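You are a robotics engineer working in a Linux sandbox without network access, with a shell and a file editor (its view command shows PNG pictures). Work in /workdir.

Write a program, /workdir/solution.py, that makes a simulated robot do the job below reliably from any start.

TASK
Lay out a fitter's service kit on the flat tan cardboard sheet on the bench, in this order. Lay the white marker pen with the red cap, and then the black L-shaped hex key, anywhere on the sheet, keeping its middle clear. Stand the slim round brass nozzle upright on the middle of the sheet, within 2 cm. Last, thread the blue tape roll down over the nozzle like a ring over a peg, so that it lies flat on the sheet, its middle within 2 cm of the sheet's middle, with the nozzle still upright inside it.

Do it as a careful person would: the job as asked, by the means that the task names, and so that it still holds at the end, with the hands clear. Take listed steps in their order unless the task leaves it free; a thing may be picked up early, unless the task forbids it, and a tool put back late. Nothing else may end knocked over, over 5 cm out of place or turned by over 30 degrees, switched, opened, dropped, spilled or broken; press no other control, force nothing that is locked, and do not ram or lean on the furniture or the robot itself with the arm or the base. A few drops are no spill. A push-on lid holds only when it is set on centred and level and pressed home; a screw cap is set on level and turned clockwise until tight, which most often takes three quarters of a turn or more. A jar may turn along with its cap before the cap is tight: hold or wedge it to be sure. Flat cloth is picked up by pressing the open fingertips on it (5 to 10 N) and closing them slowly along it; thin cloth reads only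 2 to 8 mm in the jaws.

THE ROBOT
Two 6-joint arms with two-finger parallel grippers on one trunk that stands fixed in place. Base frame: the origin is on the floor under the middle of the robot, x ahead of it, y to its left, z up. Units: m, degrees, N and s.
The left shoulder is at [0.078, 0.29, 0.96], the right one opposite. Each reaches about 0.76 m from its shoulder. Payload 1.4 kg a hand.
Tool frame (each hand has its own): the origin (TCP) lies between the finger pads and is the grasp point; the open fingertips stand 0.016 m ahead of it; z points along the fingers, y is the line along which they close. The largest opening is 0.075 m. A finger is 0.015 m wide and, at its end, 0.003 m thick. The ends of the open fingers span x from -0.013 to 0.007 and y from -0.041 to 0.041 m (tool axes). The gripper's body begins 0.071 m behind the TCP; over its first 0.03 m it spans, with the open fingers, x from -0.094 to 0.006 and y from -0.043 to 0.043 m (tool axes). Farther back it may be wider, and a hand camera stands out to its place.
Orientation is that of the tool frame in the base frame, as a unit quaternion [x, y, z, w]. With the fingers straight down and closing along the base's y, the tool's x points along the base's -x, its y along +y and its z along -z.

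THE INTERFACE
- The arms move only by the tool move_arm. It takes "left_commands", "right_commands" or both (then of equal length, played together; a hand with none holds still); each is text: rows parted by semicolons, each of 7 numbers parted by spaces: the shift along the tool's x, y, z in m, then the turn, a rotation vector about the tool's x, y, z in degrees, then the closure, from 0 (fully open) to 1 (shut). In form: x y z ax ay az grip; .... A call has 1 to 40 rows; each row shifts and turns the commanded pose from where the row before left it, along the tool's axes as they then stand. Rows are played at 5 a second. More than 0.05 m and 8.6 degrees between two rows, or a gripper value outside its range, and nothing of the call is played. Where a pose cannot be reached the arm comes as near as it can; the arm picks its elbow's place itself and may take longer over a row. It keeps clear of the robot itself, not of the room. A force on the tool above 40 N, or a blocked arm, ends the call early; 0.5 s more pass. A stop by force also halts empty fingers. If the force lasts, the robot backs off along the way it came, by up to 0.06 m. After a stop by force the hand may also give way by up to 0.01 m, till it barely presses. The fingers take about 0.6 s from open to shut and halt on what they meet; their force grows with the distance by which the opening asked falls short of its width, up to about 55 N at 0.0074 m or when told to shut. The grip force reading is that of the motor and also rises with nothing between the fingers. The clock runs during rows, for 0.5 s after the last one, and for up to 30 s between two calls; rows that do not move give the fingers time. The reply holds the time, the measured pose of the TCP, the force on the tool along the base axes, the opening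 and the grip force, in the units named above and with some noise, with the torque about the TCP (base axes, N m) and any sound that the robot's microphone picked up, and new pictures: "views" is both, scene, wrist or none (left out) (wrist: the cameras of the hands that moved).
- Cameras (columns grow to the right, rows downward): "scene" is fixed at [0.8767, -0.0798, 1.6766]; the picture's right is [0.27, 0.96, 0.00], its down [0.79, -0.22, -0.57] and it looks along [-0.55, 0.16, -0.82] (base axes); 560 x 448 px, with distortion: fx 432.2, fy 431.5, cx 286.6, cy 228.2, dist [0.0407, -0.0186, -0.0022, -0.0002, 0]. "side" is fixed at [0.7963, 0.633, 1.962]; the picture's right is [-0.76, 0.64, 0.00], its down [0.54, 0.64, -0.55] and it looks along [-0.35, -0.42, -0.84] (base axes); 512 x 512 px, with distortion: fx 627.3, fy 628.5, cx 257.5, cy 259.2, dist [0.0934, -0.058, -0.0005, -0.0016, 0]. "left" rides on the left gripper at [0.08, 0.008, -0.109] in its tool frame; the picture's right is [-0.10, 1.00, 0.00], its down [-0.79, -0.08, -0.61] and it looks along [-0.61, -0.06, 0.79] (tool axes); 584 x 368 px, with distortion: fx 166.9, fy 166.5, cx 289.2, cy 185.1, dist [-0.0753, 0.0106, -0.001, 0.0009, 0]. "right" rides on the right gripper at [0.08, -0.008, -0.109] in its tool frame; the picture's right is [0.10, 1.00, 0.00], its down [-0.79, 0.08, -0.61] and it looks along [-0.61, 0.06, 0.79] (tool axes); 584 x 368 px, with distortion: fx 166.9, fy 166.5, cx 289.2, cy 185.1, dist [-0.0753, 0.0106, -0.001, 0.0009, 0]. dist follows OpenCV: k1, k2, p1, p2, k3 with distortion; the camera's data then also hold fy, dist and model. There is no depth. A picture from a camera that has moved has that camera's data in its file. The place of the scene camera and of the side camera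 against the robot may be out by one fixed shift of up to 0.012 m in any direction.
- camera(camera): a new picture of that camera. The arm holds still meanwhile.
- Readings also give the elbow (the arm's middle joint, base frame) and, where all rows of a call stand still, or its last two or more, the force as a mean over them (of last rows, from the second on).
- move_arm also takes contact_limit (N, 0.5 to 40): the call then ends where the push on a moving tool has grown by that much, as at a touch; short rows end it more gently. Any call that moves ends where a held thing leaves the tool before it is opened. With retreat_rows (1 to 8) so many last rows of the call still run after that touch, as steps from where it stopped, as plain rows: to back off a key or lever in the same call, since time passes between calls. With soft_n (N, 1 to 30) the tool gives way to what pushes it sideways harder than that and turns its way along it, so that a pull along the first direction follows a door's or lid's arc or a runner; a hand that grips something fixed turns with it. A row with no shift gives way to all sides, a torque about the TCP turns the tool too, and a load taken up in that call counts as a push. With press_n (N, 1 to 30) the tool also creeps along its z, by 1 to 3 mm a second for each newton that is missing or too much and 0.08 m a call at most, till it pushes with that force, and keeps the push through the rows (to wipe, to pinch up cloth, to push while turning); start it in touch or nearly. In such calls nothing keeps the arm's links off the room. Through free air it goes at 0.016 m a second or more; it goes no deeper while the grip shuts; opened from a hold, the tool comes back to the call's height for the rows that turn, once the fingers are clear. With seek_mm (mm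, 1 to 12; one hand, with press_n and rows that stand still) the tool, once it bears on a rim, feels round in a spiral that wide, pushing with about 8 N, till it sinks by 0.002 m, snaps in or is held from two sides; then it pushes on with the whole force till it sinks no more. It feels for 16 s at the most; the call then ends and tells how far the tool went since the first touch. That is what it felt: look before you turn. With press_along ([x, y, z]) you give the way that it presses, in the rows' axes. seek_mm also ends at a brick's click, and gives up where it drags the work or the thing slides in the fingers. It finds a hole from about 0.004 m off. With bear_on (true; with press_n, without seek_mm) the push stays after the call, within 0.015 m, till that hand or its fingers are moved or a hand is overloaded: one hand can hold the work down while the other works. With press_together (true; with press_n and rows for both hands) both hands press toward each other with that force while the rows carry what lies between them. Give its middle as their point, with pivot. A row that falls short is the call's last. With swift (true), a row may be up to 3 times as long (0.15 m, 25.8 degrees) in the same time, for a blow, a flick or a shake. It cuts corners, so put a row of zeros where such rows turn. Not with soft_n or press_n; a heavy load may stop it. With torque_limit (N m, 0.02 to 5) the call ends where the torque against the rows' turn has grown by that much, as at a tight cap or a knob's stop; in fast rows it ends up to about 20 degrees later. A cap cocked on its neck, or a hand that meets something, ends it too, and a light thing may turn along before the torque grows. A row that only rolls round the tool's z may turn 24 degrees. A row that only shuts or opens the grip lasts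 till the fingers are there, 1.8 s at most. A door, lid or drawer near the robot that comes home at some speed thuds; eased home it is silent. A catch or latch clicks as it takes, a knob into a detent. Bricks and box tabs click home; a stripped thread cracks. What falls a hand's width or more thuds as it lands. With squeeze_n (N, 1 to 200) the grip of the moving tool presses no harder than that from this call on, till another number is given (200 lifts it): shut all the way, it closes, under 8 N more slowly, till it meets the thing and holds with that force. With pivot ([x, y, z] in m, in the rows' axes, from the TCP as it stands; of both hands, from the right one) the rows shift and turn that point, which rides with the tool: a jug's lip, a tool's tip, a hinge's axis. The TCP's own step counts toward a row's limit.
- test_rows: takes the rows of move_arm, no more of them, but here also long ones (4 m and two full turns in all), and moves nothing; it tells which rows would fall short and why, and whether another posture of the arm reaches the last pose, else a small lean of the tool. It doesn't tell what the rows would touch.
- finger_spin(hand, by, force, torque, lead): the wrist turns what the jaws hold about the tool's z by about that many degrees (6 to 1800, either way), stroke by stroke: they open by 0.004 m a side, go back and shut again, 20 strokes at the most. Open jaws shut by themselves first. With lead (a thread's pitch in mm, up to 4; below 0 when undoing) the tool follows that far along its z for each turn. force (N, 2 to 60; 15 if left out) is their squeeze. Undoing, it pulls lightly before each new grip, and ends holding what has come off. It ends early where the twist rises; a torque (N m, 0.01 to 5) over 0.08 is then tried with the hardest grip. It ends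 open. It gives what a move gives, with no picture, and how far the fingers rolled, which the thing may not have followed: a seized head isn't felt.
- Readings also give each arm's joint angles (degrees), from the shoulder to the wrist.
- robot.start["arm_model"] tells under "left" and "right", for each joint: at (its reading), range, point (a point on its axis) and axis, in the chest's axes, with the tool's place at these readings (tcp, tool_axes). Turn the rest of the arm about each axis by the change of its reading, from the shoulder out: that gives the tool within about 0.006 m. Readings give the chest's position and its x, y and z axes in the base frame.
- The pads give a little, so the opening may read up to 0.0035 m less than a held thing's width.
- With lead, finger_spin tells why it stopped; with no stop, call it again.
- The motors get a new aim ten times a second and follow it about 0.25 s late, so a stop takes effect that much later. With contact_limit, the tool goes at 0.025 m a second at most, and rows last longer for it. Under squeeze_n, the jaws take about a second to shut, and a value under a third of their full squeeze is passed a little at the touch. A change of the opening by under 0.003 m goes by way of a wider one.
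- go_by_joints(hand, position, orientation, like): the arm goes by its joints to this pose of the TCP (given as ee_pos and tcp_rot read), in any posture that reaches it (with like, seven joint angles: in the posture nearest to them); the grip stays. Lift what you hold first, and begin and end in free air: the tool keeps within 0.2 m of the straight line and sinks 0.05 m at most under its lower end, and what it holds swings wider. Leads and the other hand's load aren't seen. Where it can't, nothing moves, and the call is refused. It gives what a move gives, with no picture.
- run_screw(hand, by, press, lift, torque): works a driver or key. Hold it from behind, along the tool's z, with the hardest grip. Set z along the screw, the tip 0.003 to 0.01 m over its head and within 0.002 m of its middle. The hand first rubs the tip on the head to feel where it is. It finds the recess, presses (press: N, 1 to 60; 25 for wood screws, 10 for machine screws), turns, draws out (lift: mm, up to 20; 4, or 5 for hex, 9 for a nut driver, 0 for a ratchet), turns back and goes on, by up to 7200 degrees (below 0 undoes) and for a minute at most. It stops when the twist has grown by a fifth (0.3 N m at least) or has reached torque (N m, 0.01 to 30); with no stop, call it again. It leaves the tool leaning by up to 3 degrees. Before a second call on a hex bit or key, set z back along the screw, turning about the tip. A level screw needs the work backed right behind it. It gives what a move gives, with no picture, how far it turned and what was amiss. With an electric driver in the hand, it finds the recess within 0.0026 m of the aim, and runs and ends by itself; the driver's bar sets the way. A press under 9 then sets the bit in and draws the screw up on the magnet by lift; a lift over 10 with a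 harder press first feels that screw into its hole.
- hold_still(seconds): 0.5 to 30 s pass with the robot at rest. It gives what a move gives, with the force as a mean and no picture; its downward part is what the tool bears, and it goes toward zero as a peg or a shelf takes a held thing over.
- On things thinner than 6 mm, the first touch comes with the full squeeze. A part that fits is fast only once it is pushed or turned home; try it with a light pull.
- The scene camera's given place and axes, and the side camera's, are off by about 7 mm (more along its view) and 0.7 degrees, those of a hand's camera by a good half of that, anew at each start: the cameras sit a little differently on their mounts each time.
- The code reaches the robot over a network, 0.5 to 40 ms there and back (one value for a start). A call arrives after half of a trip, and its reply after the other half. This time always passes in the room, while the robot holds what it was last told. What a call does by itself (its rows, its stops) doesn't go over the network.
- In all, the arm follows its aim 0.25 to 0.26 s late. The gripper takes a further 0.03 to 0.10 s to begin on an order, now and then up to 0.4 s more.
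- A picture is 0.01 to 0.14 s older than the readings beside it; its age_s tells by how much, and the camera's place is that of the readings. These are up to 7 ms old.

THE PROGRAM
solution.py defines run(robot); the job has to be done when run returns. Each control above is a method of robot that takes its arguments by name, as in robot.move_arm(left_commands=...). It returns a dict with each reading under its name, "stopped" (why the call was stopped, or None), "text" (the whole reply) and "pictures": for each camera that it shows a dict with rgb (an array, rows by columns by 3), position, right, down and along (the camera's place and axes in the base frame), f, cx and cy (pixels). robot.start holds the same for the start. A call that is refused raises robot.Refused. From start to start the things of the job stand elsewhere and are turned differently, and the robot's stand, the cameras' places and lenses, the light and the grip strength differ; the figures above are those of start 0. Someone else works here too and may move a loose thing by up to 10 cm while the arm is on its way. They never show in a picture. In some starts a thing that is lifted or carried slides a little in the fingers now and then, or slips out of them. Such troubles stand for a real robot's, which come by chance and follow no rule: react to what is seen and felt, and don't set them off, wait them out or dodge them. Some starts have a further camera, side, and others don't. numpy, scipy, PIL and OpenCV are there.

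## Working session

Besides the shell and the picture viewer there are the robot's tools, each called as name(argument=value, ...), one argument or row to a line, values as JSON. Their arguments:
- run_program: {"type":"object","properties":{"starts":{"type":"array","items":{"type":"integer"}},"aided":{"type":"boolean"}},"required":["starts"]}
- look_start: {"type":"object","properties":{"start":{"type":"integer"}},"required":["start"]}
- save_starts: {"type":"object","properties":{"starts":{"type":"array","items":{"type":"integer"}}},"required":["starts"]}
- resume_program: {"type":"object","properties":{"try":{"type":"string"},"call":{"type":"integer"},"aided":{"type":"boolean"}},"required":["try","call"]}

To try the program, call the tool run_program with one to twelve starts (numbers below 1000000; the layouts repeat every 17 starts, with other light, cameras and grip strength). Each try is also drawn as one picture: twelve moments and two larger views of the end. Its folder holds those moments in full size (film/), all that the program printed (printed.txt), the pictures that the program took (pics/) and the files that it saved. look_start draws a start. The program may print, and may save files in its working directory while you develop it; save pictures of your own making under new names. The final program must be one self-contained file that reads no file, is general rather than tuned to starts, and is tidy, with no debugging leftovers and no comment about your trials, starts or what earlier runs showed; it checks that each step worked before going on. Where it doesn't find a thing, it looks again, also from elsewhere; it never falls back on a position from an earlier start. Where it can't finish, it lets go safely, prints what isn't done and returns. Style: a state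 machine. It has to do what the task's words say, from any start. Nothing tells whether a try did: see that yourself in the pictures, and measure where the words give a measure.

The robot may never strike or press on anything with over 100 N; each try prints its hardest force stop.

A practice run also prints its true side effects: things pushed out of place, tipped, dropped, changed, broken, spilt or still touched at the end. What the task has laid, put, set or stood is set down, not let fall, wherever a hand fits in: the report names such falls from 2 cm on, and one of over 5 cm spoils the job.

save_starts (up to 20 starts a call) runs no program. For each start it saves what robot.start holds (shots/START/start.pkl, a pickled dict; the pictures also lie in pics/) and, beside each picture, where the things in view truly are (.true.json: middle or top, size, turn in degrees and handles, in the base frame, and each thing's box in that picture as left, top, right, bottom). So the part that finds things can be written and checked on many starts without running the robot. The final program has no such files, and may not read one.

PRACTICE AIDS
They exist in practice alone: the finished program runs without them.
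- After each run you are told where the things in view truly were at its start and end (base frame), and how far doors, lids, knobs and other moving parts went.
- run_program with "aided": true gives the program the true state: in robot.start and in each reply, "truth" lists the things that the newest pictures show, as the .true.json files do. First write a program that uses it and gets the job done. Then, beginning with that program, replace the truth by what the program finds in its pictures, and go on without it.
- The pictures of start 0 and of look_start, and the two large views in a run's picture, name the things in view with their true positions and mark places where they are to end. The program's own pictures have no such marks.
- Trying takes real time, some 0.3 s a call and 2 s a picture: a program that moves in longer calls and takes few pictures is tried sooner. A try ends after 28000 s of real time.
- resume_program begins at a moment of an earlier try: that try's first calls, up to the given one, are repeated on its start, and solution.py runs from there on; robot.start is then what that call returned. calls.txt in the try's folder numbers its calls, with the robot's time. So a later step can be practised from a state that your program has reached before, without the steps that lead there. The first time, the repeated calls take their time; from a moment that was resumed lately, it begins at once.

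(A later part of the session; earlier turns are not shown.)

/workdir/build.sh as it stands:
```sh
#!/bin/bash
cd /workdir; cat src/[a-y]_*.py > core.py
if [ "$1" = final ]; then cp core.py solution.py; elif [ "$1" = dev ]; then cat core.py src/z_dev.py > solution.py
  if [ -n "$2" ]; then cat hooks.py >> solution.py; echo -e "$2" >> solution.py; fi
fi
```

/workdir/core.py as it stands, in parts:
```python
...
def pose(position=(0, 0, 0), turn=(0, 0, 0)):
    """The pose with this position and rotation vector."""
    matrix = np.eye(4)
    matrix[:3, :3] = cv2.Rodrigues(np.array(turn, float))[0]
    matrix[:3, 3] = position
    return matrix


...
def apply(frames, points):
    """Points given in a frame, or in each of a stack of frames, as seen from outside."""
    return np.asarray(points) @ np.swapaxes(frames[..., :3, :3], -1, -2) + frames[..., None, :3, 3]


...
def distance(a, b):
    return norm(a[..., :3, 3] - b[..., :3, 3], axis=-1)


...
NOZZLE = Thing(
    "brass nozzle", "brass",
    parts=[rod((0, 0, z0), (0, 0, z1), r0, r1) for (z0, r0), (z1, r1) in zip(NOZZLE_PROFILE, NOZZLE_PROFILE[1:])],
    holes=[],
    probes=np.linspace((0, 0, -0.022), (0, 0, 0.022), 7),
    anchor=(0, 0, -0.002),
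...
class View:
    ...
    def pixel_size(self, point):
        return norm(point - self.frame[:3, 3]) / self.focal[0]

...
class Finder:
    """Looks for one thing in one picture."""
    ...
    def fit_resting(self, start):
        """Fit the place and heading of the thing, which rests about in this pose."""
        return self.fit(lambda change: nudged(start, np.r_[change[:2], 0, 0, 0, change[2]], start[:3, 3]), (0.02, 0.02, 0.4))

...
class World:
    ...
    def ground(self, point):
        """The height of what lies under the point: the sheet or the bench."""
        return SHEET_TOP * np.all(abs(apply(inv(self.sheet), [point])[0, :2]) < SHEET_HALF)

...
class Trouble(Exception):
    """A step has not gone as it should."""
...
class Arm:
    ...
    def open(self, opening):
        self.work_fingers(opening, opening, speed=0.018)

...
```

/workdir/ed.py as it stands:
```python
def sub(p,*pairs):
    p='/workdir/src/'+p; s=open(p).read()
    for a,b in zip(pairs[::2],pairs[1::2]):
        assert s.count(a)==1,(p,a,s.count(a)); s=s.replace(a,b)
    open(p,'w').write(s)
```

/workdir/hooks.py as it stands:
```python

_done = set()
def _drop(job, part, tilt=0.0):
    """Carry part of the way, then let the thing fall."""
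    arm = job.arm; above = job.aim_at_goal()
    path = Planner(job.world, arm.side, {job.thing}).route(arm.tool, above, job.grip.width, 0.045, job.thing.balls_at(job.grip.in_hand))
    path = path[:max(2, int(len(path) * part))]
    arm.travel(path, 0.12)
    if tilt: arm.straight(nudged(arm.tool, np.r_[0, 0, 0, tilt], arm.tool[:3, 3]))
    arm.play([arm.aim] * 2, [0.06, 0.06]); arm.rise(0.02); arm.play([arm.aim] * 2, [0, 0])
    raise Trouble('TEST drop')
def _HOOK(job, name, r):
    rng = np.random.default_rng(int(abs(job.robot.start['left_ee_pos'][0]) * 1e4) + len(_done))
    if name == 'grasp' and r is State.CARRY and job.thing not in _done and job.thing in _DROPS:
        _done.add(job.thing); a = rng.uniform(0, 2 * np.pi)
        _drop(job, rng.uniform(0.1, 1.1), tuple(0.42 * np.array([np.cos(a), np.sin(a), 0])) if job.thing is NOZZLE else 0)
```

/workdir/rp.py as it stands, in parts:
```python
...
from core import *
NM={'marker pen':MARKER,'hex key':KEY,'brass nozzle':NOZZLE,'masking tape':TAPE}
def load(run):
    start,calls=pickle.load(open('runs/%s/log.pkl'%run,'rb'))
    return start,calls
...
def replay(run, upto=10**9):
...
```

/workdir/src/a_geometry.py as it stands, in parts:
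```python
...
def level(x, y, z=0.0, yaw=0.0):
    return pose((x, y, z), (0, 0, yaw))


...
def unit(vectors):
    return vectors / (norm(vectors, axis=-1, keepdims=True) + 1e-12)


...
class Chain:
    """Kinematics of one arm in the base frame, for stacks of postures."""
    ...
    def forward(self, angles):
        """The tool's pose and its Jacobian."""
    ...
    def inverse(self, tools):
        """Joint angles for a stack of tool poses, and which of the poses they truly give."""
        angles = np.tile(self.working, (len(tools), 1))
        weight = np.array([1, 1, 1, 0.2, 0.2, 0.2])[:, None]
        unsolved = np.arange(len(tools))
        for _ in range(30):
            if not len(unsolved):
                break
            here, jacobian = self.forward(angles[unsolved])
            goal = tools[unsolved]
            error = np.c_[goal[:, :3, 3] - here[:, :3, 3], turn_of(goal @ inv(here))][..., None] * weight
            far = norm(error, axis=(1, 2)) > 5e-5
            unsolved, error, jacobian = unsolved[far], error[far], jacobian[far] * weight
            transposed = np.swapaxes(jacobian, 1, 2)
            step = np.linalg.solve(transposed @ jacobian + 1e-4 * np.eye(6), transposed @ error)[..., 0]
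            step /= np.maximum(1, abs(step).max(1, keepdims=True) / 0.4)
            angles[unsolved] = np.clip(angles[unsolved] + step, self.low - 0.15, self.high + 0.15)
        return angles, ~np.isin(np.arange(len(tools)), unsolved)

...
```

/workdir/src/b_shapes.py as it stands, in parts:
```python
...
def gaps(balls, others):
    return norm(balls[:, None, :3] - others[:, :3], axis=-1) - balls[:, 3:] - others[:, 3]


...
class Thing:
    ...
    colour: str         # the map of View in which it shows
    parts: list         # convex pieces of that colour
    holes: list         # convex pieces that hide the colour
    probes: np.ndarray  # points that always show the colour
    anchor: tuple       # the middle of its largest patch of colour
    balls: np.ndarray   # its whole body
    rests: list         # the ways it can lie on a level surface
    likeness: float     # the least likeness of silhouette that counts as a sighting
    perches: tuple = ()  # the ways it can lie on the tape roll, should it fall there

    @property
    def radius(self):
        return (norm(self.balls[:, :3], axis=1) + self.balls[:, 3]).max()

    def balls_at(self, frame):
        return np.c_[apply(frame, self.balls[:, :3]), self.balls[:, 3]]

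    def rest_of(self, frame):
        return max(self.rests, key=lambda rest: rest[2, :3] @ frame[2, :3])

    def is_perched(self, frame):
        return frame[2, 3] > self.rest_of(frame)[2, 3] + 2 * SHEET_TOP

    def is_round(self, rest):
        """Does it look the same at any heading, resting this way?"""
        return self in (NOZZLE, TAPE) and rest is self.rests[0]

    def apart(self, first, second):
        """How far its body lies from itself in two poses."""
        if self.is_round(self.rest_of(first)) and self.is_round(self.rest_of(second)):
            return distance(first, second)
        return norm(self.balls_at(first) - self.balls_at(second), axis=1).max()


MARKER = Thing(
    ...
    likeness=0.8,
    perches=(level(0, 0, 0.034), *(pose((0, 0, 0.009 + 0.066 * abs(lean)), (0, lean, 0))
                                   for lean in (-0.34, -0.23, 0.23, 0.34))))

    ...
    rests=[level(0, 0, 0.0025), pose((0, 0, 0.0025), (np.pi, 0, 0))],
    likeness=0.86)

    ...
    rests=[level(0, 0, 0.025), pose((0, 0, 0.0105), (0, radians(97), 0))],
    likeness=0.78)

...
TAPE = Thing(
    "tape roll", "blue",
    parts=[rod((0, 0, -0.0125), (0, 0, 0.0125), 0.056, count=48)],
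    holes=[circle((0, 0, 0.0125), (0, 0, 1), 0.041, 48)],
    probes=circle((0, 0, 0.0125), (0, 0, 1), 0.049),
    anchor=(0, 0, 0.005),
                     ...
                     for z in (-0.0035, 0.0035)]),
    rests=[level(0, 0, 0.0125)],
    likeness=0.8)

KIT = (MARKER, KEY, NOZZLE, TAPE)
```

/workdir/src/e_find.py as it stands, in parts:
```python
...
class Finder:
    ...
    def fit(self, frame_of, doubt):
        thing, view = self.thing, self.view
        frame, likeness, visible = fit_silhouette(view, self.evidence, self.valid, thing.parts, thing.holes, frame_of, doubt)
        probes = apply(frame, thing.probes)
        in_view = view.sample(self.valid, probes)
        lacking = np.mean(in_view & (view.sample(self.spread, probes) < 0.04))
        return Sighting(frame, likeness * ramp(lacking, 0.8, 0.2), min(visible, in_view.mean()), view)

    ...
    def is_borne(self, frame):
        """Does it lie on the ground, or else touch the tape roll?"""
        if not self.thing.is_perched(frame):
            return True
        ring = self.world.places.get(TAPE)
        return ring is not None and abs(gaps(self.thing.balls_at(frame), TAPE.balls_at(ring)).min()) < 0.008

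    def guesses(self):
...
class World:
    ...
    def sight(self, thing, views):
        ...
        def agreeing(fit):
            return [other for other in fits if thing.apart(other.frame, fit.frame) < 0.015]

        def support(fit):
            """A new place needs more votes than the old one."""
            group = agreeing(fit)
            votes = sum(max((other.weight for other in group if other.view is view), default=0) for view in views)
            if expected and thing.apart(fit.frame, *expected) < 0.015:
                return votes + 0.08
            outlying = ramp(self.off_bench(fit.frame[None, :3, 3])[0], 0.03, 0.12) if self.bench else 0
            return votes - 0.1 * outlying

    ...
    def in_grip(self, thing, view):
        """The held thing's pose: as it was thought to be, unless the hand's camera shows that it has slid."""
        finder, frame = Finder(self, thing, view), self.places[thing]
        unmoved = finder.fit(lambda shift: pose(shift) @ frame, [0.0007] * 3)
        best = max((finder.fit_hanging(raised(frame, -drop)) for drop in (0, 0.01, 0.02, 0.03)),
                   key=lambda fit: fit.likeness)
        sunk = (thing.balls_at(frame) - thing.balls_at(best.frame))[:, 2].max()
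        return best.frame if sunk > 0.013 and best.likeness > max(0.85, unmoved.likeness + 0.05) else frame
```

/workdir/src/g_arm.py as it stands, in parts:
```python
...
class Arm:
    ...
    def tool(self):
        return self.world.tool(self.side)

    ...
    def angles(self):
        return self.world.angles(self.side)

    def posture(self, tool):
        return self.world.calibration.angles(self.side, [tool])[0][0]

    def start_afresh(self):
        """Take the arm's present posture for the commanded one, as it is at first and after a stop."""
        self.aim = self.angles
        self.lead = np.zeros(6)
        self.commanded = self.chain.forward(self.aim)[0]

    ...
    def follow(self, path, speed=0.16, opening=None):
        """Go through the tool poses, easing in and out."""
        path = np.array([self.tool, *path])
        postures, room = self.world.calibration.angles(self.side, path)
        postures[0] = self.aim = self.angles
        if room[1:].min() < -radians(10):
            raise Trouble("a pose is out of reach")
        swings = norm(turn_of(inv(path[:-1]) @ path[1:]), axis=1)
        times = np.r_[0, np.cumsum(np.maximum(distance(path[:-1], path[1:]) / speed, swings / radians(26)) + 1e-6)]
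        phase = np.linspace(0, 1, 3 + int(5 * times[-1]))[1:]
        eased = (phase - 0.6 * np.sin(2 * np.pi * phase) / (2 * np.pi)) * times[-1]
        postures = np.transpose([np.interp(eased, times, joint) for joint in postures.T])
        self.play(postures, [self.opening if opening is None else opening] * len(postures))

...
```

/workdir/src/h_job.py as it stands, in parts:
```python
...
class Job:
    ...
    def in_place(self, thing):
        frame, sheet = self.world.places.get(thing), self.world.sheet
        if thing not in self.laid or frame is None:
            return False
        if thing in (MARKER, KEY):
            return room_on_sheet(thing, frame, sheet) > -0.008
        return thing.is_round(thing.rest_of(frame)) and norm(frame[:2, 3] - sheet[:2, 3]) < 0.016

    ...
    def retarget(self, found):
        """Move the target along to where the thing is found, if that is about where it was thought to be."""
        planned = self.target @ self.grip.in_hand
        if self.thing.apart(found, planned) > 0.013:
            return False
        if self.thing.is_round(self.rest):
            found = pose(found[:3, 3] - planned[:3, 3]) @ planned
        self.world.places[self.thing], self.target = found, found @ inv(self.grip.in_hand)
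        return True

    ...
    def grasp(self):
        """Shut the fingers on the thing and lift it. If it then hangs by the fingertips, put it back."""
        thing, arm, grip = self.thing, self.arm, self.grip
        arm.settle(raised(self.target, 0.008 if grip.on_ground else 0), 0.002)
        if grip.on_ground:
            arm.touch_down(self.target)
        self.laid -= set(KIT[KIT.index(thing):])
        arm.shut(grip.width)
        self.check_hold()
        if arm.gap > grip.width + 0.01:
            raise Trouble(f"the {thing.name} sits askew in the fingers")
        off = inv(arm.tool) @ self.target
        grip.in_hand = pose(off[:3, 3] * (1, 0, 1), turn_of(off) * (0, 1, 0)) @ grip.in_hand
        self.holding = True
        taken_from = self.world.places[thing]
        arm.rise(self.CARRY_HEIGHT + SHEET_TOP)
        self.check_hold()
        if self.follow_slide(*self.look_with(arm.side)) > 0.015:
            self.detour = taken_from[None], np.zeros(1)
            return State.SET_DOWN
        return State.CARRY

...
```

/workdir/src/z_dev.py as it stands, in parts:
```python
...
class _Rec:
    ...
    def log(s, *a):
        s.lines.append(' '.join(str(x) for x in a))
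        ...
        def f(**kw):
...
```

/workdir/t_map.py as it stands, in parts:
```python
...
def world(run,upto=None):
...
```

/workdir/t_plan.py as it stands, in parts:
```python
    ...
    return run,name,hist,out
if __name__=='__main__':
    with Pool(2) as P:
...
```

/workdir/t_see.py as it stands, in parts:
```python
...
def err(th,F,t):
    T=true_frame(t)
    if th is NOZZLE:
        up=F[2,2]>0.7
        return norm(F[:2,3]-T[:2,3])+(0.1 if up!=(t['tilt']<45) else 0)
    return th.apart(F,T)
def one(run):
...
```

```bash
cd /workdir && cat t_dbg.py; python ev.py '014*' | sed 's/#[0-9]* slide[^;]*; *//g' | cut -c1-900
```

```text
# usage: run:index:thing ... ; shows per view the fit from the truth and the best other fit
from rp import *
rows=[]
for a in sys.argv[1:]:
    run,idx,nm,*only=a.split(':'); idx=int(idx); key=[k for k in NM if nm in k][0]; th=NM[key]; views=[]
    for i,st,vs,w,tr in replay(run,idx):
        if st.startswith('survey'):
            views+=vs
            if vs[0].name not in SIDES: w.map_out(views)
    if st.startswith('survey'): vs=views[3:]
    for k in NM: w.places[NM[k]]=true_frame(tr[k])
    F=w.places[th]; ims=[]
    for v in vs:
        if only and v.name not in only: continue
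        f=Finder(w,th,v)
        fit=lambda s: f.fit(lambda c: nudged(s,np.r_[c[:2],0,0,0,c[2]],s[:3,3]),(0.02,0.02,0.4))
        r=[fit(F)]; o=[x for x in map(fit,f.guesses()) if th.apart(x.frame,F)>0.012 and x.likeness>0.75]
        if o: r.append(max(o,key=lambda x:x.weight))
        v.hand=~f.valid
        for j,x in enumerate(r):
            im=overlay(th,v,x.frame,160); cv2.putText(im,'%s %.2f %.2f'%('TX'[j]+' '+v.name[:3],x.likeness,x.visible),(2,172),0,0.42,(0,255,0)); ims.append(im)
    rows+=ims
while len(rows)%10 and len(rows)>10: rows.append(rows[0]*0)
cv2.imwrite('v/a.png',np.vstack([np.hstack(rows[i:i+10]) for i in range(0,len(rows),10)])[...,::-1])
014_start21 #16 approach:mar moved marker [-6. 65. -1.] yaw+3 t43; #20 search:marke moved marker [ 6. 28.  2.] yaw+2 t54; #231 slide brass  [-2.  2. 11.] tilt 1
014_start41 #80 descend:hex  moved hex ke [ 58. -70.   0.] yaw-7 t0; #155 grasp:brass  moved cardbo [ 6. -3.  0.] yaw+0 t0; #155 grasp:brass  moved bench  [ 7. -4.  0.] yaw+0 t0; #218 search:brass moved maskin [-11. -12.   0.] yaw+13 t32
014_start49 #20 descend:mark moved marker [ 36. -72.   0.] yaw+2 t0; #99 STOP in row 7 (right hand): the held thing left the tool;; #102 recover:hex  moved hex ke [13. -6.  0.] yaw+11 t0; #141 grasp:hex ke moved marker [  6. -16.   1.] yaw-1 t144; #141 grasp:hex ke moved corrug [ 4. -6.  0.] yaw+0 t0; #177 recover:bras moved marker [-5. 16. -1.] yaw+1 t145; #245 recover:tape moved hex ke [5. 9. 0.] yaw-11 t0
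014_start62 #164 recover:bras moved brass  [-31.  -1.   0.] yaw+155 t97; #238 release:bras moved marker [ 4.  7. -1.] yaw+0 t18
014_start65 #16 approach:mar moved marker [  1. -34.   0.] yaw+0 t0; #17 approach:mar moved marker [  1. -14.   0.] yaw+0 t0; #20 descend:mark moved marker [  1. -41.   0.] yaw+0 t0; #64 grasp:marker moved corrug [-3.  8.  0.] yaw+2 t0; #254 STOP in row 16 (right hand): the held thing left the tool; #311 slide brass  [-3. -2. -0.] tilt 1
014_start67 #229 release:bras moved hex ke [-42.  -5.   0.] yaw-2 t0; #253 slide brass  [ -5. -14.   4.] tilt 174
```

```bash
cd /workdir && for s in 62 67; do grep -E " tap " runs/014_start$s/log.txt | cut -c1-170 | sed -n 4,20p; done; python - <<'E'
from rp import *
for run,rng,side in (('014_start67',range(207,230),'right'),('014_start62',range(158,162),'right')):
  s,c=load(run)
  for i in rng:
    n,kw,o,st=c[i]
    if n!='camera': print(i,st[:5],len(kw.get(side+'_commands','').split(';')),np.round(np.array(o[side+'_ee_pos'])*1000),'gap %.1f'%(o[side+'_finger_gap']*1000),np.round(o[side+'_contact_force']),np.round(o[side+'_joint angles']))
E
ls runs/014_start62 runs/014_start62/film | head -40
```

```text
#257 318s cpu0.3 grasp tap r tool(503 -83 131 h49 t41 r-1) off[  4.  -2. 107.] gap 0.0 held(472 -47 122 y-131 t1) TRUE(447 194 47 y-88 t1) INH[-77. 178. 163.] -> TROUBLE 
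#261 321s cpu0.6 recover tap r at(468 -51 15 y2 t0) TRUE(472 -52 15 y-89 t0) -> CHOOSE
#261 321s cpu0.9 plan tap r target(479 -97 25 h22 t30 r0) open 0.034 -> APPROACH
#264 324s cpu0.6 approach tap r at(467 -50 15 y-158 t0) TRUE(472 -52 15 y-89 t0) -> DESCEND
#267 328s cpu0.1 descend tap r at(467 -49 15 y-158 t0) TRUE(472 -52 15 y-89 t0) -> GRASP
#271 333s cpu0.2 grasp tap r tool(476 -97 66 h22 t29 r-0) off[-3. -2. 41.] gap 16.7 held(464 -51 57 y-158 t1) TRUE(467 -54 56 y-87 t1) INH[-1. -4.  2.] -> CARRY
#274 334s cpu0.5 carry tap r tool(474 -94 102 h19 t30 r-0) off[-3. -1. 78.] gap 16.7 held(464 -48 93 y-161 t1) TRUE(466 -50 93 y-90 t1) INH[-1. -3.  1.] -> SET_DOWN
#281 343s cpu0.1 set_down tap r tool(477 -94 25 h19 t30 r-0) off[ 0. -1.  0.] gap 16.7 held(467 -47 16 y-161 t0) -> RELEASE
#288 350s cpu0.6 release tap r at(465 -50 16 y-176 t0) sheet(470 -46 3 y-1 t0) TRUE(467 -50 15 y-90 t0) -> CHOOSE
#283 360s cpu0.3 grasp tap l tool(476 -97 117 h-89 t30 r0) off[-0. -4. 92.] gap 0.0 held(523 -102 108 y91 t0) TRUE(476 150 54 y-166 t0) INH[246. -43. -78.] -> TROUBLE TES
#287 363s cpu0.5 recover tap l at(521 -99 15 y-5 t0) TRUE(523 -95 15 y-149 t0) -> CHOOSE
#287 363s cpu0.5 plan tap r target(480 -76 25 h55 t20 r0) open 0.034 -> APPROACH
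#291 372s cpu0.5 approach tap r at(520 -90 15 y55 t0) TRUE(523 -95 15 y-149 t0) -> DESCEND
#294 376s cpu0.1 descend tap r at(521 -91 15 y55 t0) TRUE(523 -95 15 y-149 t0) -> GRASP
#297 380s cpu0.2 grasp tap r tool(475 -69 63 h55 t19 r0) off[-5. -1. 38.] gap 17.9 held(517 -91 54 y55 t1) TRUE(517 -95 53 y-149 t1) INH[ 3. -2. -0.] -> CARRY
#300 381s cpu0.4 carry tap r tool(475 -73 101 h61 t19 r1) off[-5.  0. 76.] gap 17.9 held(519 -91 91 y61 t1) TRUE(518 -92 90 y-142 t1) INH[2. 0. 0.] -> SET_DOWN
#308 391s cpu0.1 set_down tap r tool(479 -73 25 h60 t20 r0) off[-1. -0.  1.] gap 17.8 held(522 -91 16 y60 t0) -> RELEASE
#316 398s cpu0.5 release tap r at(522 -93 16 y68 t0) sheet(522 -95 3 y0 t0) TRUE(522 -96 15 y-143 t0) -> CHOOSE
207 set_d 2 [ 531. -109.  879.] gap 14.1 [ 4.  1. -1.] [ 4. 69.  0. 43. 78. 39. 82.]
208 set_d 6 [ 530. -110.  844.] gap 14.1 [-0.  0.  1.] [ 4. 71.  0. 47. 72. 39. 82.]
209 set_d 2 [ 529. -110.  838.] gap 14.1 [-2. -0.  1.] [ 4. 72.  0. 47. 72. 39. 82.]
210 set_d 2 [ 530. -110.  837.] gap 14.1 [-0. -0.  3.] [ 4. 72.  0. 47. 71. 39. 82.]
211 set_d 2 [ 529. -110.  833.] gap 14.1 [-4. -0. -0.] [ 4. 72.  0. 48. 71. 39. 82.]
212 set_d 2 [ 529. -110.  830.] gap 14.1 [-4.  0.  1.] [ 4. 72.  0. 48. 70. 39. 82.]
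213 set_d 2 [ 529. -110.  827.] gap 14.1 [ 2. -0. -0.] [ 4. 72.  0. 48. 70. 39. 82.]
214 set_d 2 [ 529. -111.  825.] gap 14.1 [-9.  1.  1.] [ 4. 73.  0. 48. 70. 39. 82.]
215 set_d 2 [ 529. -110.  824.] gap 14.1 [-3.  0.  1.] [ 4. 73.  0. 48. 70. 39. 82.]
216 set_d 2 [ 529. -110.  821.] gap 14.1 [ 0. -0.  0.] [ 4. 73.  0. 48. 69. 39. 82.]
217 set_d 2 [ 529. -110.  818.] gap 14.1 [-2.  0.  1.] [ 4. 73.  0. 48. 69. 39. 82.]
218 set_d 2 [ 529. -110.  816.] gap 14.1 [-1.  0.  0.] [ 4. 74.  0. 48. 69. 39. 82.]
219 set_d 2 [ 529. -110.  814.] gap 14.1 [-1. -1.  1.] [ 4. 74.  0. 48. 68. 39. 82.]
220 set_d 2 [ 530. -110.  812.] gap 14.0 [-1. -0.  1.] [ 4. 74.  0. 48. 68. 39. 82.]
221 set_d 2 [ 530. -109.  812.] gap 14.0 [-6.  1.  3.] [ 4. 74.  0. 48. 68. 39. 82.]
222 set_d 2 [ 524. -110.  799.] gap 14.0 [ 7. -1. -1.] [ 4. 90.  0. 22. 89. 38. 78.]
223 set_d 2 [ 526. -110.  791.] gap 14.0 [ 7. -0. -1.] [ 4. 91.  0. 20. 88. 37. 78.]
224 set_d 2 [ 540. -108.  808.] gap 14.0 [5. 1. 6.] [ 4. 90.  0. 17. 87. 37. 78.]
225 set_d 2 [ 539. -108.  812.] gap 14.0 [4. 1. 5.] [ 4. 90.  0. 17. 88. 36. 78.]
226 set_d 2 [ 540. -108.  826.] gap 14.0 [-4.  1.  4.] [ 4. 73.  0. 47. 66. 36. 82.]
227 relea 8 [ 531. -109.  816.] gap 34.0 [-11.   1.   3.] [ 4. 74.  0. 48. 68. 37. 82.]
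228 relea 5 [ 533. -110.  843.] gap 34.0 [ 5. -1. -3.] [ 4. 71.  0. 47. 71. 37. 82.]
158 grasp 2 [ 542. -288.  773.] gap 45.9 [-4.  1.  5.] [ -1.  45.   0.  93.  17.  77. -22.]
159 grasp 2 [ 542. -287.  773.] gap 45.9 [-2.  1.  3.] [ -1.  45.   0.  93.  17.  77. -22.]
160 grasp 6 [ 543. -288.  773.] gap 21.2 [-3.  0.  2.] [ -1.  45.   0.  93.  17.  77. -22.]
161 grasp 7 [ 539. -288.  816.] gap 0.9 [ 1.  0. -2.] [ -1.  40.   0.  90.  25.  77. -22.]
runs/014_start62:
calls.txt
film
film.png
held.pkl
log.pkl
log.txt
pics
printed.txt
solution.py

runs/014_start62/film:
00_0s.png
01_34s.png
02_60s.png
03_88s.png
04_117s.png
05_150s.png
06_175s.png
07_223s.png
08_273s.png
09_315s.png
10_334s.png
11_355s.png
```

```bash
cd /workdir && cat > t_ik.py <<'E'
import pickle,time,sys,importlib
import numpy as np
for m in sys.argv[1:]:
    C=importlib.import_module(m)
    s,c=pickle.load(open('runs/014_start67/log.pkl','rb')); ch=C.Chain(s,'right'); rng=np.random.default_rng(0)
    q=rng.uniform(np.maximum(ch.low,np.radians([-70,0,22,-88,15,-118])),np.minimum(ch.high,np.radians([70,118,175,88,165,118])),(300000,6))
    T=ch.forward(q)[0]; ok=(T[:,2,2]<-0.5)&(T[:,2,3]>.77)&(T[:,2,3]<1.0)&(T[:,0,3]>.25)&(T[:,0,3]<.68)&((T[:,:3,3]-.25*T[:,:3,2])[:,0]>.17)
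    q,T=q[ok],T[ok]; t=time.time(); a,sol=ch.inverse(T); e=np.degrees(abs(a-q).max(1))
    print(m,len(q),'unsolved',(~sol).sum(),'other',(sol&(e>2)).sum(),'err99 %.2f'%np.percentile(e[sol],99),'%.1fs'%(time.time()-t))
    print(np.degrees(q[~sol|(e>2)][:4]).round())
E
python - <<'E'
from ed import sub
sub('a_geometry.py','''            step = np.linalg.solve(transposed @ jacobian + 1e-4 * np.eye(6), transposed @ error)[..., 0]
            step /= np.maximum(1, abs(step).max(1, keepdims=True) / 0.4)
''','''            damping = 1e-5 + 0.05 * np.sum(error ** 2, 1, keepdims=True)
            step = np.linalg.solve(transposed @ jacobian + damping * np.eye(6), transposed @ error)[..., 0]
''')
E
./build.sh dev; export OMP_NUM_THREADS=1 OPENBLAS_NUM_THREADS=1; python t_ik.py core_014 core
cat > t_dir.py <<'E'
import glob,os
from rp import *
from multiprocessing import Pool
def one(run):
    out=[]
    for i,st,vs,w,tr in replay(run,330):
        t=tr.get('brass nozzle')
        if not t or not 80<t['tilt']<105 or t['centre'][2]>0.776 or st[:3] not in('app','rec','rel','des'): continue
        v=vs[-1]; f=Finder(w,NOZZLE,v); x,y,z=t['centre']
        fits=[f.fit_resting(level(x,y,w.ground((x,y,0)),radians(a))@NOZZLE.rests[1]) for a in range(0,360,30)]
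        b=max(fits,key=lambda s:s.likeness); o=max([s for s in fits if s.frame[:3,2]@b.frame[:3,2]<0],key=lambda s:s.likeness)
        d=unit(b.frame[:3,3]-v.frame[:3,3])
        out.append('#%d %s t%d a%.0f %.3f/%.3f c%.2f px%.1f'%(i,st[:3],t['tilt'],np.degrees(np.arctan2(*b.frame[1::-1,2])),b.likeness,o.likeness,d@b.frame[:3,2],v.pixel_size(b.frame[:3,3])*1000))
    return run,out
if __name__=='__main__':
    with Pool(2) as P:
        for r,o in P.imap(one,[os.path.basename(d) for p in sys.argv[1:] for d in sorted(glob.glob('runs/'+p))]):
            if o: print(r,' | '.join(o[:12]))
E
python t_dir.py '014*' '01[12]*'
```

```text
core_014 18190 unsolved 193 other 0 err99 0.13 0.4s
[[ -67.   49.   89.   12.  109.  118.]
 [ -13.   77.   36.   58.   61.   95.]
 [  -4.   74.   43.   55.   44.  106.]
 [ -31.   77.   30.   52.  135. -104.]]
core 18190 unsolved 46 other 0 err99 0.08 0.3s
[[ -67.   49.   89.   12.  109.  118.]
 [ -68.   22.  109.   78.   47.   97.]
 [ -64.   32.  101.   77.   60.  113.]
 [  66.   73.   42.   30.   52. -109.]]
014_start21 #178 rec t103 a21 0.965/0.884 c0.58 px1.2 | #182 app t103 a25 0.957/0.787 c0.69 px1.1 | #185 app t103 a24 0.957/0.786 c0.73 px1.1 | #188 des t103 a25 0.938/0.750 c0.86 px0.9 | #213 rel t97 a104 0.986/0.884 c0.72 px1.2 | #216 app t97 a105 0.981/0.896 c-0.78 px1.1 | #219 des t97 a106 0.952/0.924 c-0.91 px1.0
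014_start49 #178 rec t97 a-124 0.972/0.895 c0.20 px1.4 | #181 app t97 a-120 0.918/0.792 c-0.82 px1.0 | #184 des t97 a87 0.933/0.905 c0.92 px0.9
014_start62 #146 rec t97 a27 0.993/0.884 c0.57 px1.1 | #149 app t97 a27 0.988/0.834 c0.79 px1.0 | #152 des t97 a27 0.977/0.809 c0.92 px0.9 | #165 rec t97 a22 0.992/0.838 c0.69 px1.0 | #168 app t97 a22 0.991/0.860 c0.64 px1.1 | #171 des t97 a21 0.992/0.841 c0.77 px0.9 | #196 rel t97 a92 0.995/0.875 c0.61 px1.2 | #200 app t97 a92 0.993/0.883 c-0.76 px1.1 | #203 des t97 a91 0.953/0.881 c-0.91 px0.9
014_start65 #177 rec t87 a-143 0.964/0.912 c-0.39 px1.0 | #180 app t87 a-140 0.978/0.907 c-0.32 px1.1 | #183 des t87 a-141 0.962/0.891 c-0.48 px0.9 | #207 rel t97 a81 0.980/0.903 c-0.38 px1.1 | #210 app t97 a81 0.995/0.863 c0.65 px1.1 | #213 des t97 a81 0.985/0.837 c0.78 px0.9 | #238 rel t97 a100 0.995/0.873 c0.63 px1.2 | #241 app t97 a99 0.987/0.889 c-0.81 px1.1 | #244 des t97 a100 0.959/0.899 c-0.94 px1.0 | #258 rec t97 a-9 0.993/0.904 c0.11 px1.3 | #262 app t97 a-9 0.984/0.855 c0.63 px1.2 | #266 des t97 a-9 0.993/0.847 c0.77 px0.9
014_start67 #157 rec t90 a-102 0.950/0.873 c0.25 px1.6 | #160 app t90 a-101 0.989/0.870 c0.64 px1.2 | #163 des t90 a-101 0.991/0.861 c0.75 px1.0 | #185 rel t97 a-112 0.988/0.873 c0.56 px1.3 | #188 app t97 a-112 0.975/0.864 c-0.81 px1.1 | #191 des t97 a-111 0.981/0.916 c-0.94 px1.0 | #230 rel t93 a2 0.990/0.889 c0.17 px1.3 | #235 app t93 a1 0.964/0.878 c0.94 px1.1 | #238 des t93 a-0 0.934/0.870 c1.00 px1.0
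011_start19 #109 rec t97 a-86 0.987/0.866 c0.55 px1.3 | #114 app t97 a-87 0.992/0.912 c0.06 px1.2 | #117 des t97 a-87 0.981/0.885 c0.04 px0.9 | #176 rel t97 a100 0.770/0.761 c-0.92 px2.2 | #181 app t97 a101 0.985/0.877 c-0.74 px1.1 | #184 des t97 a101 0.972/0.882 c-0.89 px1.0 | #208 rel t97 a121 0.983/0.901 c-0.74 px1.1 | #214 app t97 a120 0.962/0.868 c0.08 px1.2 | #217 des t97 a120 0.992/0.892 c0.05 px0.9
011_start20 #114 rec t97 a175 0.974/0.886 c-0.66 px1.2 | #118 app t97 a173 0.986/0.897 c-0.77 px1.1 | #121 des t97 a174 0.959/0.920 c-0.92 px1.0
012_start40 #186 rec t97 a-98 0.980/0.871 c0.49 px1.2 | #190 app t97 a-98 0.964/0.858 c-0.81 px1.1 | #193 des t97 a-97 0.966/0.912 c-0.95 px0.9 | #205 rec t97 a-97 0.986/0.853 c-0.79 px1.1 | #208 app t97 a-98 0.915/0.818 c-0.80 px1.1 | #211 des t97 a56 0.887/0.880 c0.90 px1.0
012_start41 #179 rec t97 a-39 0.987/0.862 c0.63 px1.4 | #182 app t97 a-39 0.978/0.814 c0.86 px0.9 | #185 des t97 a-37 0.965/0.816 c0.97 px0.8 | #211 rel t97 a79 0.976/0.812 c0.87 px1.0 | #216 app t97 a78 0.985/0.893 c-0.79 px1.1 | #223 des t97 a78 0.972/0.894 c-0.91 px1.0 | #252 rel t97 a80 0.994/0.886 c-0.75 px1.1 | #255 app t97 a80 0.959/0.848 c-0.86 px1.2 | #258 app t97 a-101 0.874/0.746 c0.88 px0.9 | #263 app t97 a80 0.977/0.813 c0.87 px0.9 | #268 app t97 a80 0.979/0.891 c-0.82 px1.1 | #272 des t97 a80 0.961/0.898 c-0.94 px1.0
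012_start46 #144 rec t97 a-156 0.983/0.870 c-0.44 px0.8 | #148 app t97 a-154 0.983/0.892 c-0.82 px1.0 | #151 des t97 a-154 0.972/0.914 c-0.96 px0.9
```

```bash
cd /workdir && python - <<'E'
from ed import sub
sub('b_shapes.py','''    perches: tuple = ()  # the ways it can lie on the tape roll, should it fall there
''','''    perches: list       # the ways it can lie on another thing, should it fall there
''','''    def apart(self, first, second):
        """How far its body lies from itself in two poses."""
        if self.is_round(self.rest_of(first)) and self.is_round(self.rest_of(second)):
            return distance(first, second)
        return norm(self.balls_at(first) - self.balls_at(second), axis=1).max()

''','''    def coincides(self, first, second):
        """Does it take up about the same room in two poses, even if end for end?"""
        return norm(self.balls_at(first)[:, None] - self.balls_at(second), axis=-1).min(1).max() < 0.015


def leaning(height, half_length, leans):
    """The poses of a thing that is propped up at these angles, with one end on the ground."""
    return [pose((0, 0, height * np.cos(lean) + half_length * abs(np.sin(lean))), (0, lean, 0)) for lean in leans]

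''','''    perches=(level(0, 0, 0.034), *(pose((0, 0, 0.009 + 0.066 * abs(lean)), (0, lean, 0))
                                   for lean in (-0.34, -0.23, 0.23, 0.34))))''','''    perches=[level(0, 0, 0.034), *leaning(0.009, 0.067, (-0.34, -0.23, 0.23, 0.34))])''',
'    likeness=0.86)','    likeness=0.86,\n    perches=[])','    likeness=0.78)','    likeness=0.78,\n    perches=[])',
'''    rests=[level(0, 0, 0.0125)],
    likeness=0.8)''','''    rests=[level(0, 0, 0.0125)],
    likeness=0.8,
    perches=leaning(0.0125, 0.056, (0.2, 0.38, 0.56)))''')
sub('e_find.py','''        """Does it lie on the ground, or else touch the tape roll?"""
        if not self.thing.is_perched(frame):
            return True
        ring = self.world.places.get(TAPE)
        return ring is not None and abs(gaps(self.thing.balls_at(frame), TAPE.balls_at(ring)).min()) < 0.008
''','''        """Does it lie on the ground, or else touch another thing?"""
        return not self.thing.is_perched(frame) or any(
            abs(gaps(self.thing.balls_at(frame), other.balls_at(place)).min()) < 0.008
            for other, place in self.world.places.items() if other is not self.thing)
''','if thing.apart(other.frame, fit.frame) < 0.015]','if thing.coincides(other.frame, fit.frame)]',
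'thing.apart(fit.frame, *expected) < 0.015:','thing.coincides(fit.frame, *expected):',
'''        return best.frame if sunk > 0.013 and best.likeness > max(0.85, unmoved.likeness + 0.05) else frame''',
'''        pads = np.c_[apply(self.tool(view.name), [(0, 0, 0.01)]), 0.005]
        possible = gaps(thing.balls_at(best.frame), pads).min() < 0
        return best.frame if possible and sunk > 0.013 and best.likeness > max(0.85, unmoved.likeness + 0.05) else frame''')
sub('g_arm.py','''    def posture(self, tool):
        return self.world.calibration.angles(self.side, [tool])[0][0]
''','''    def postures(self, tools):
        postures, room = self.world.calibration.angles(self.side, tools)
        if room.min() < -radians(10):
            raise Trouble("a pose is out of reach")
        return postures

    def posture(self, tool):
        return self.postures([tool])[0]
''','''        path = np.array([self.tool, *path])
        postures, room = self.world.calibration.angles(self.side, path)
        postures[0] = self.aim = self.angles
        if room[1:].min() < -radians(10):
            raise Trouble("a pose is out of reach")
''','''        self.aim = self.angles
        postures, path = np.vstack([self.aim, self.postures(path)]), np.array([self.tool, *path])
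''')
sub('h_job.py','''        if self.thing.apart(found, planned) > 0.013:
            return False
        if self.thing.is_round(self.rest):
            found = pose(found[:3, 3] - planned[:3, 3]) @ planned
''','''        if self.thing.is_round(self.rest) and self.thing.coincides(found, planned):
            found = pose(found[:3, 3] - planned[:3, 3]) @ planned
        if norm(self.thing.balls_at(found) - self.thing.balls_at(planned), axis=1).max() > 0.013:
            return False
''','        if thing not in self.laid or frame is None:','        if thing not in self.laid or frame is None or thing.is_perched(frame):',
'arm.gap > grip.width + 0.01:','arm.gap > grip.width + 0.005:')
E
./build.sh dev; sed -i 's/return th.apart(F,T)/return norm(F[:3,3]-T[:3,3]) if th is TAPE else norm(th.balls_at(F)-th.balls_at(T),axis=1).max()/' t_see.py; sed -i 's/th.apart(x.frame,F)>0.012/not th.coincides(x.frame,F)/' t_dbg.py
grep -hE "grasp .*-> CARRY" runs/0{09,1?}_*/log.txt | awk '{for(i=1;i<=NF;i++) if($i=="gap") print $5, int($(i+1)+0.5)}' | sort | uniq -c | tr '\n' ';'; echo
export OMP_NUM_THREADS=1 OPENBLAS_NUM_THREADS=1; python t_see.py '014*' '012*' '011*'
```

```text
     33 bra 14;      1 bra 20;     32 bra 21;      2 bra 22;      3 hex 4;     35 hex 5;      6 mar 15;     26 mar 16;      3 mar 17;      2 tap 16;     11 tap 17;      5 tap 18;     15 tap 19;      1 tap 21;
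014_start21 0.6s/look med [2, 2, 2, 1] #17 approach:mar miss mar; #17 approach:mar WRONG hex 899; #82 approach:hex miss hex; #87 search:hex k miss hex; #89 search:hex k miss hex; #91 search:hex k miss hex; #93 search:hex k miss hex; #96 search:hex k miss hex; #98 search:hex k miss hex; #178 recover:bras miss bra
014_start41 0.4s/look med [1, 3, 5, 2] #215 approach:bra miss bra; #223 approach:bra miss bra; #231 approach:bra miss bra; #257 search:tape  miss tap; #259 search:tape  miss tap; #262 search:tape  miss tap; #264 search:tape  miss tap; #266 search:tape  miss tap; #271 search:tape  miss tap; #278 search:tape  miss tap; #280 search:tape  miss tap
014_start49 0.6s/look med [6, 3, 6, 3] #126 recover:hex  miss hex; #129 approach:hex miss hex
014_start62 0.6s/look med [3, 3, 4, 2] 
014_start65 0.6s/look med [6, 3, 3, 3] #17 approach:mar WRONG mar 42
014_start67 0.5s/look med [2, 3, 6, 2] #39 recover:mark miss mar; #46 approach:mar WRONG mar 21; #51 approach:mar WRONG mar 20; #56 approach:mar WRONG mar 21; #59 approach:mar WRONG mar 21; #230 release:bras WRONG bra 15; #266 release:bras WRONG bra 102; #269 approach:tap WRONG bra 106; #286 recover:tape WRONG bra 105; #290 approach:tap WRONG bra 105
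012_start21 0.5s/look med [3, 3, 2, 2] #24 recover:mark miss mar; #92 search:hex k miss hex; #94 search:hex k miss hex; #96 search:hex k miss hex; #98 search:hex k miss hex; #108 search:hex k miss hex; #110 search:hex k miss hex; #112 search:hex k miss hex; #115 search:hex k miss hex; #122 search:hex k miss hex; #124 search:hex k miss hex; #126 search:hex k miss hex; #129 search:hex k miss hex; #2
012_start40 0.6s/look med [2, 3, 4, 3] 
012_start41 0.6s/look med [1, 3, 5, 1] #255 approach:bra WRONG bra 18; #258 approach:bra WRONG bra 32
012_start46 0.5s/look med [2, 3, 3, 1] #38 recover:mark miss mar; #41 approach:mar miss mar; #204 recover:bras miss bra; #207 approach:bra WRONG bra 116
012_start49 0.5s/look med [21, 6, 10, 3] #39 recover:mark miss mar; #44 search:marke WRONG mar 22; #47 approach:mar WRONG mar 22; #52 search:marke WRONG mar 21; #54 search:marke miss mar; #56 search:marke WRONG mar 20; #60 approach:mar WRONG mar 21; #65 search:marke WRONG mar 21; #67 search:marke miss mar; #69 search:marke WRONG mar 21; #73 approach:mar WRONG mar 21; #78 search:marke WRONG mar 21;
012_start50 0.6s/look med [3, 2, 5, 4] 
011_start17 0.8s/look med [5, 2, 3, 4] 
011_start18 1.1s/look med [5, 3, 3, 4] 
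011_start19 0.7s/look med [3, 1, 2, 2] #176 release:tape WRONG mar 13
011_start20 0.9s/look med [4, 1, 1, 2] 
```

```bash
cd /workdir && export OMP_NUM_THREADS=1 OPENBLAS_NUM_THREADS=1; python t_dbg.py 014_start21:14:key:right:scene 014_start21:98:key 014_start21:100:key 014_start41:213:tape 014_start41:218:tape 014_start41:224:tape 014_start41:226:tape 014_start41:231:tape 014_start49:126:key 014_start21:178:nozzle; grep -E "search|recover (tap|bra)" runs/014_start{21,41}/log.txt | cut -c1-200
```

```text
runs/014_start21/log.txt:#23 37s cpu0.7 search mar l sheet(524 -104 3 y-6 t0)tap(510 167 12 y-3 t0) bra(544 -300 25 y4 t0) hex(473 363 2 y-128 t180) mar(485 410 9 y-125 t0) -> CHOOSE
runs/014_start21/log.txt:#99 129s cpu2.8 search hex r sheet(524 -103 3 y-6 t0)tap(511 167 12 y-26 t0) bra(545 -302 25 y-8 t0) mar(541 19 12 y174 t0) hex(609 -446 3 y44 t0) -> CHOOSE
runs/014_start21/log.txt:#179 216s cpu0.4 recover bra r at(595 -256 28 y0 t0) TRUE(591 -258 13 y-64 t103) -> CHOOSE
runs/014_start21/log.txt:#276 339s cpu0.6 recover tap r at(521 -18 15 y-10 t0) TRUE(519 -24 25 y-171 t11) -> CHOOSE
runs/014_start41/log.txt:#157 187s cpu0.0 recover bra r at(586 -315 65 y-40 t1) TRUE(589 -315 63 y2 t1) -> CARRY
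runs/014_start41/log.txt:#213 253s cpu0.4 recover tap r  TRUE(457 38 43 y-177 t32) -> CHOOSE
runs/014_start41/log.txt:#221 264s cpu0.7 search bra r sheet(467 -0 3 y-0 t0)mar(467 110 12 y165 t0) hex(467 -109 6 y164 t0) bra(467 0 13 y-125 t97) -> CHOOSE
runs/014_start41/log.txt:#229 277s cpu0.7 search bra r sheet(467 -0 3 y-0 t0)mar(467 111 12 y165 t0) hex(467 -109 6 y164 t0) bra(469 3 13 y-125 t97) -> CHOOSE
runs/014_start41/log.txt:#237 291s cpu0.7 search bra r sheet(467 -0 3 y-0 t0)mar(467 111 12 y165 t0) hex(467 -109 6 y164 t0) bra(461 3 28 y-0 t0) -> CHOOSE
runs/014_start41/log.txt:#281 355s cpu6.0 search tap r sheet(467 -1 3 y-0 t0)mar(468 112 12 y165 t0) hex(469 -107 6 y164 t0) bra(466 -6 28 y-0 t0) -> GIVE_UP
```

View /workdir/v/a.png

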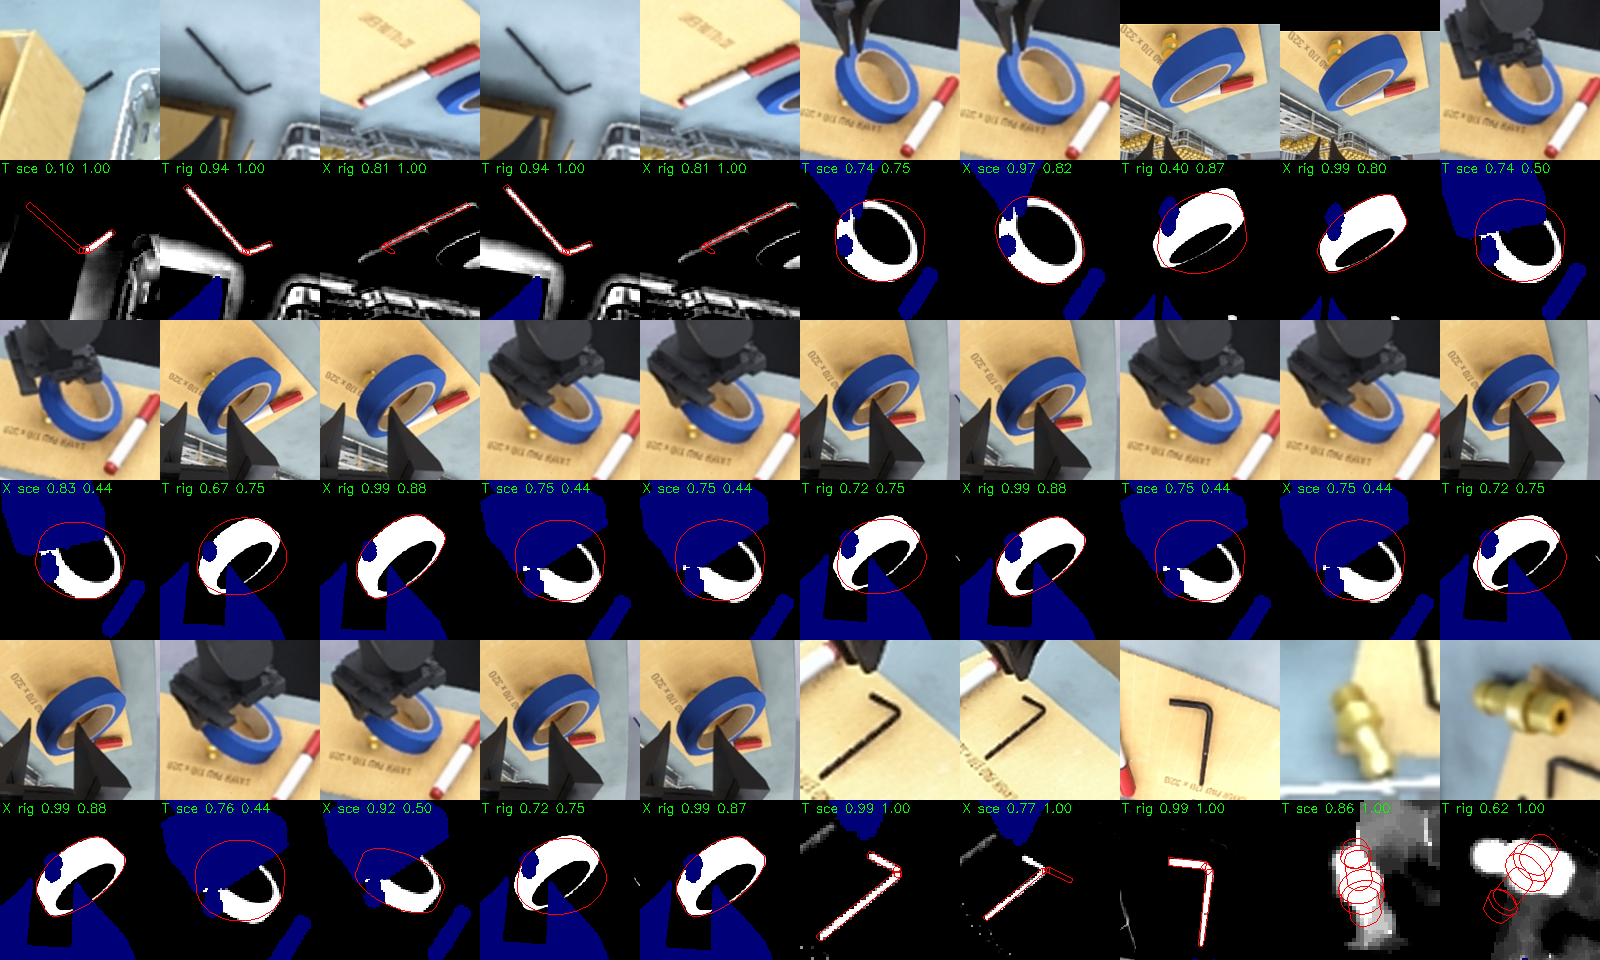

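```bash
cd /workdir && ./build.sh dev '_DROPS = KIT; _NOSIDE = True' && cp core.py core_015.py
```

```text
(no output)
```

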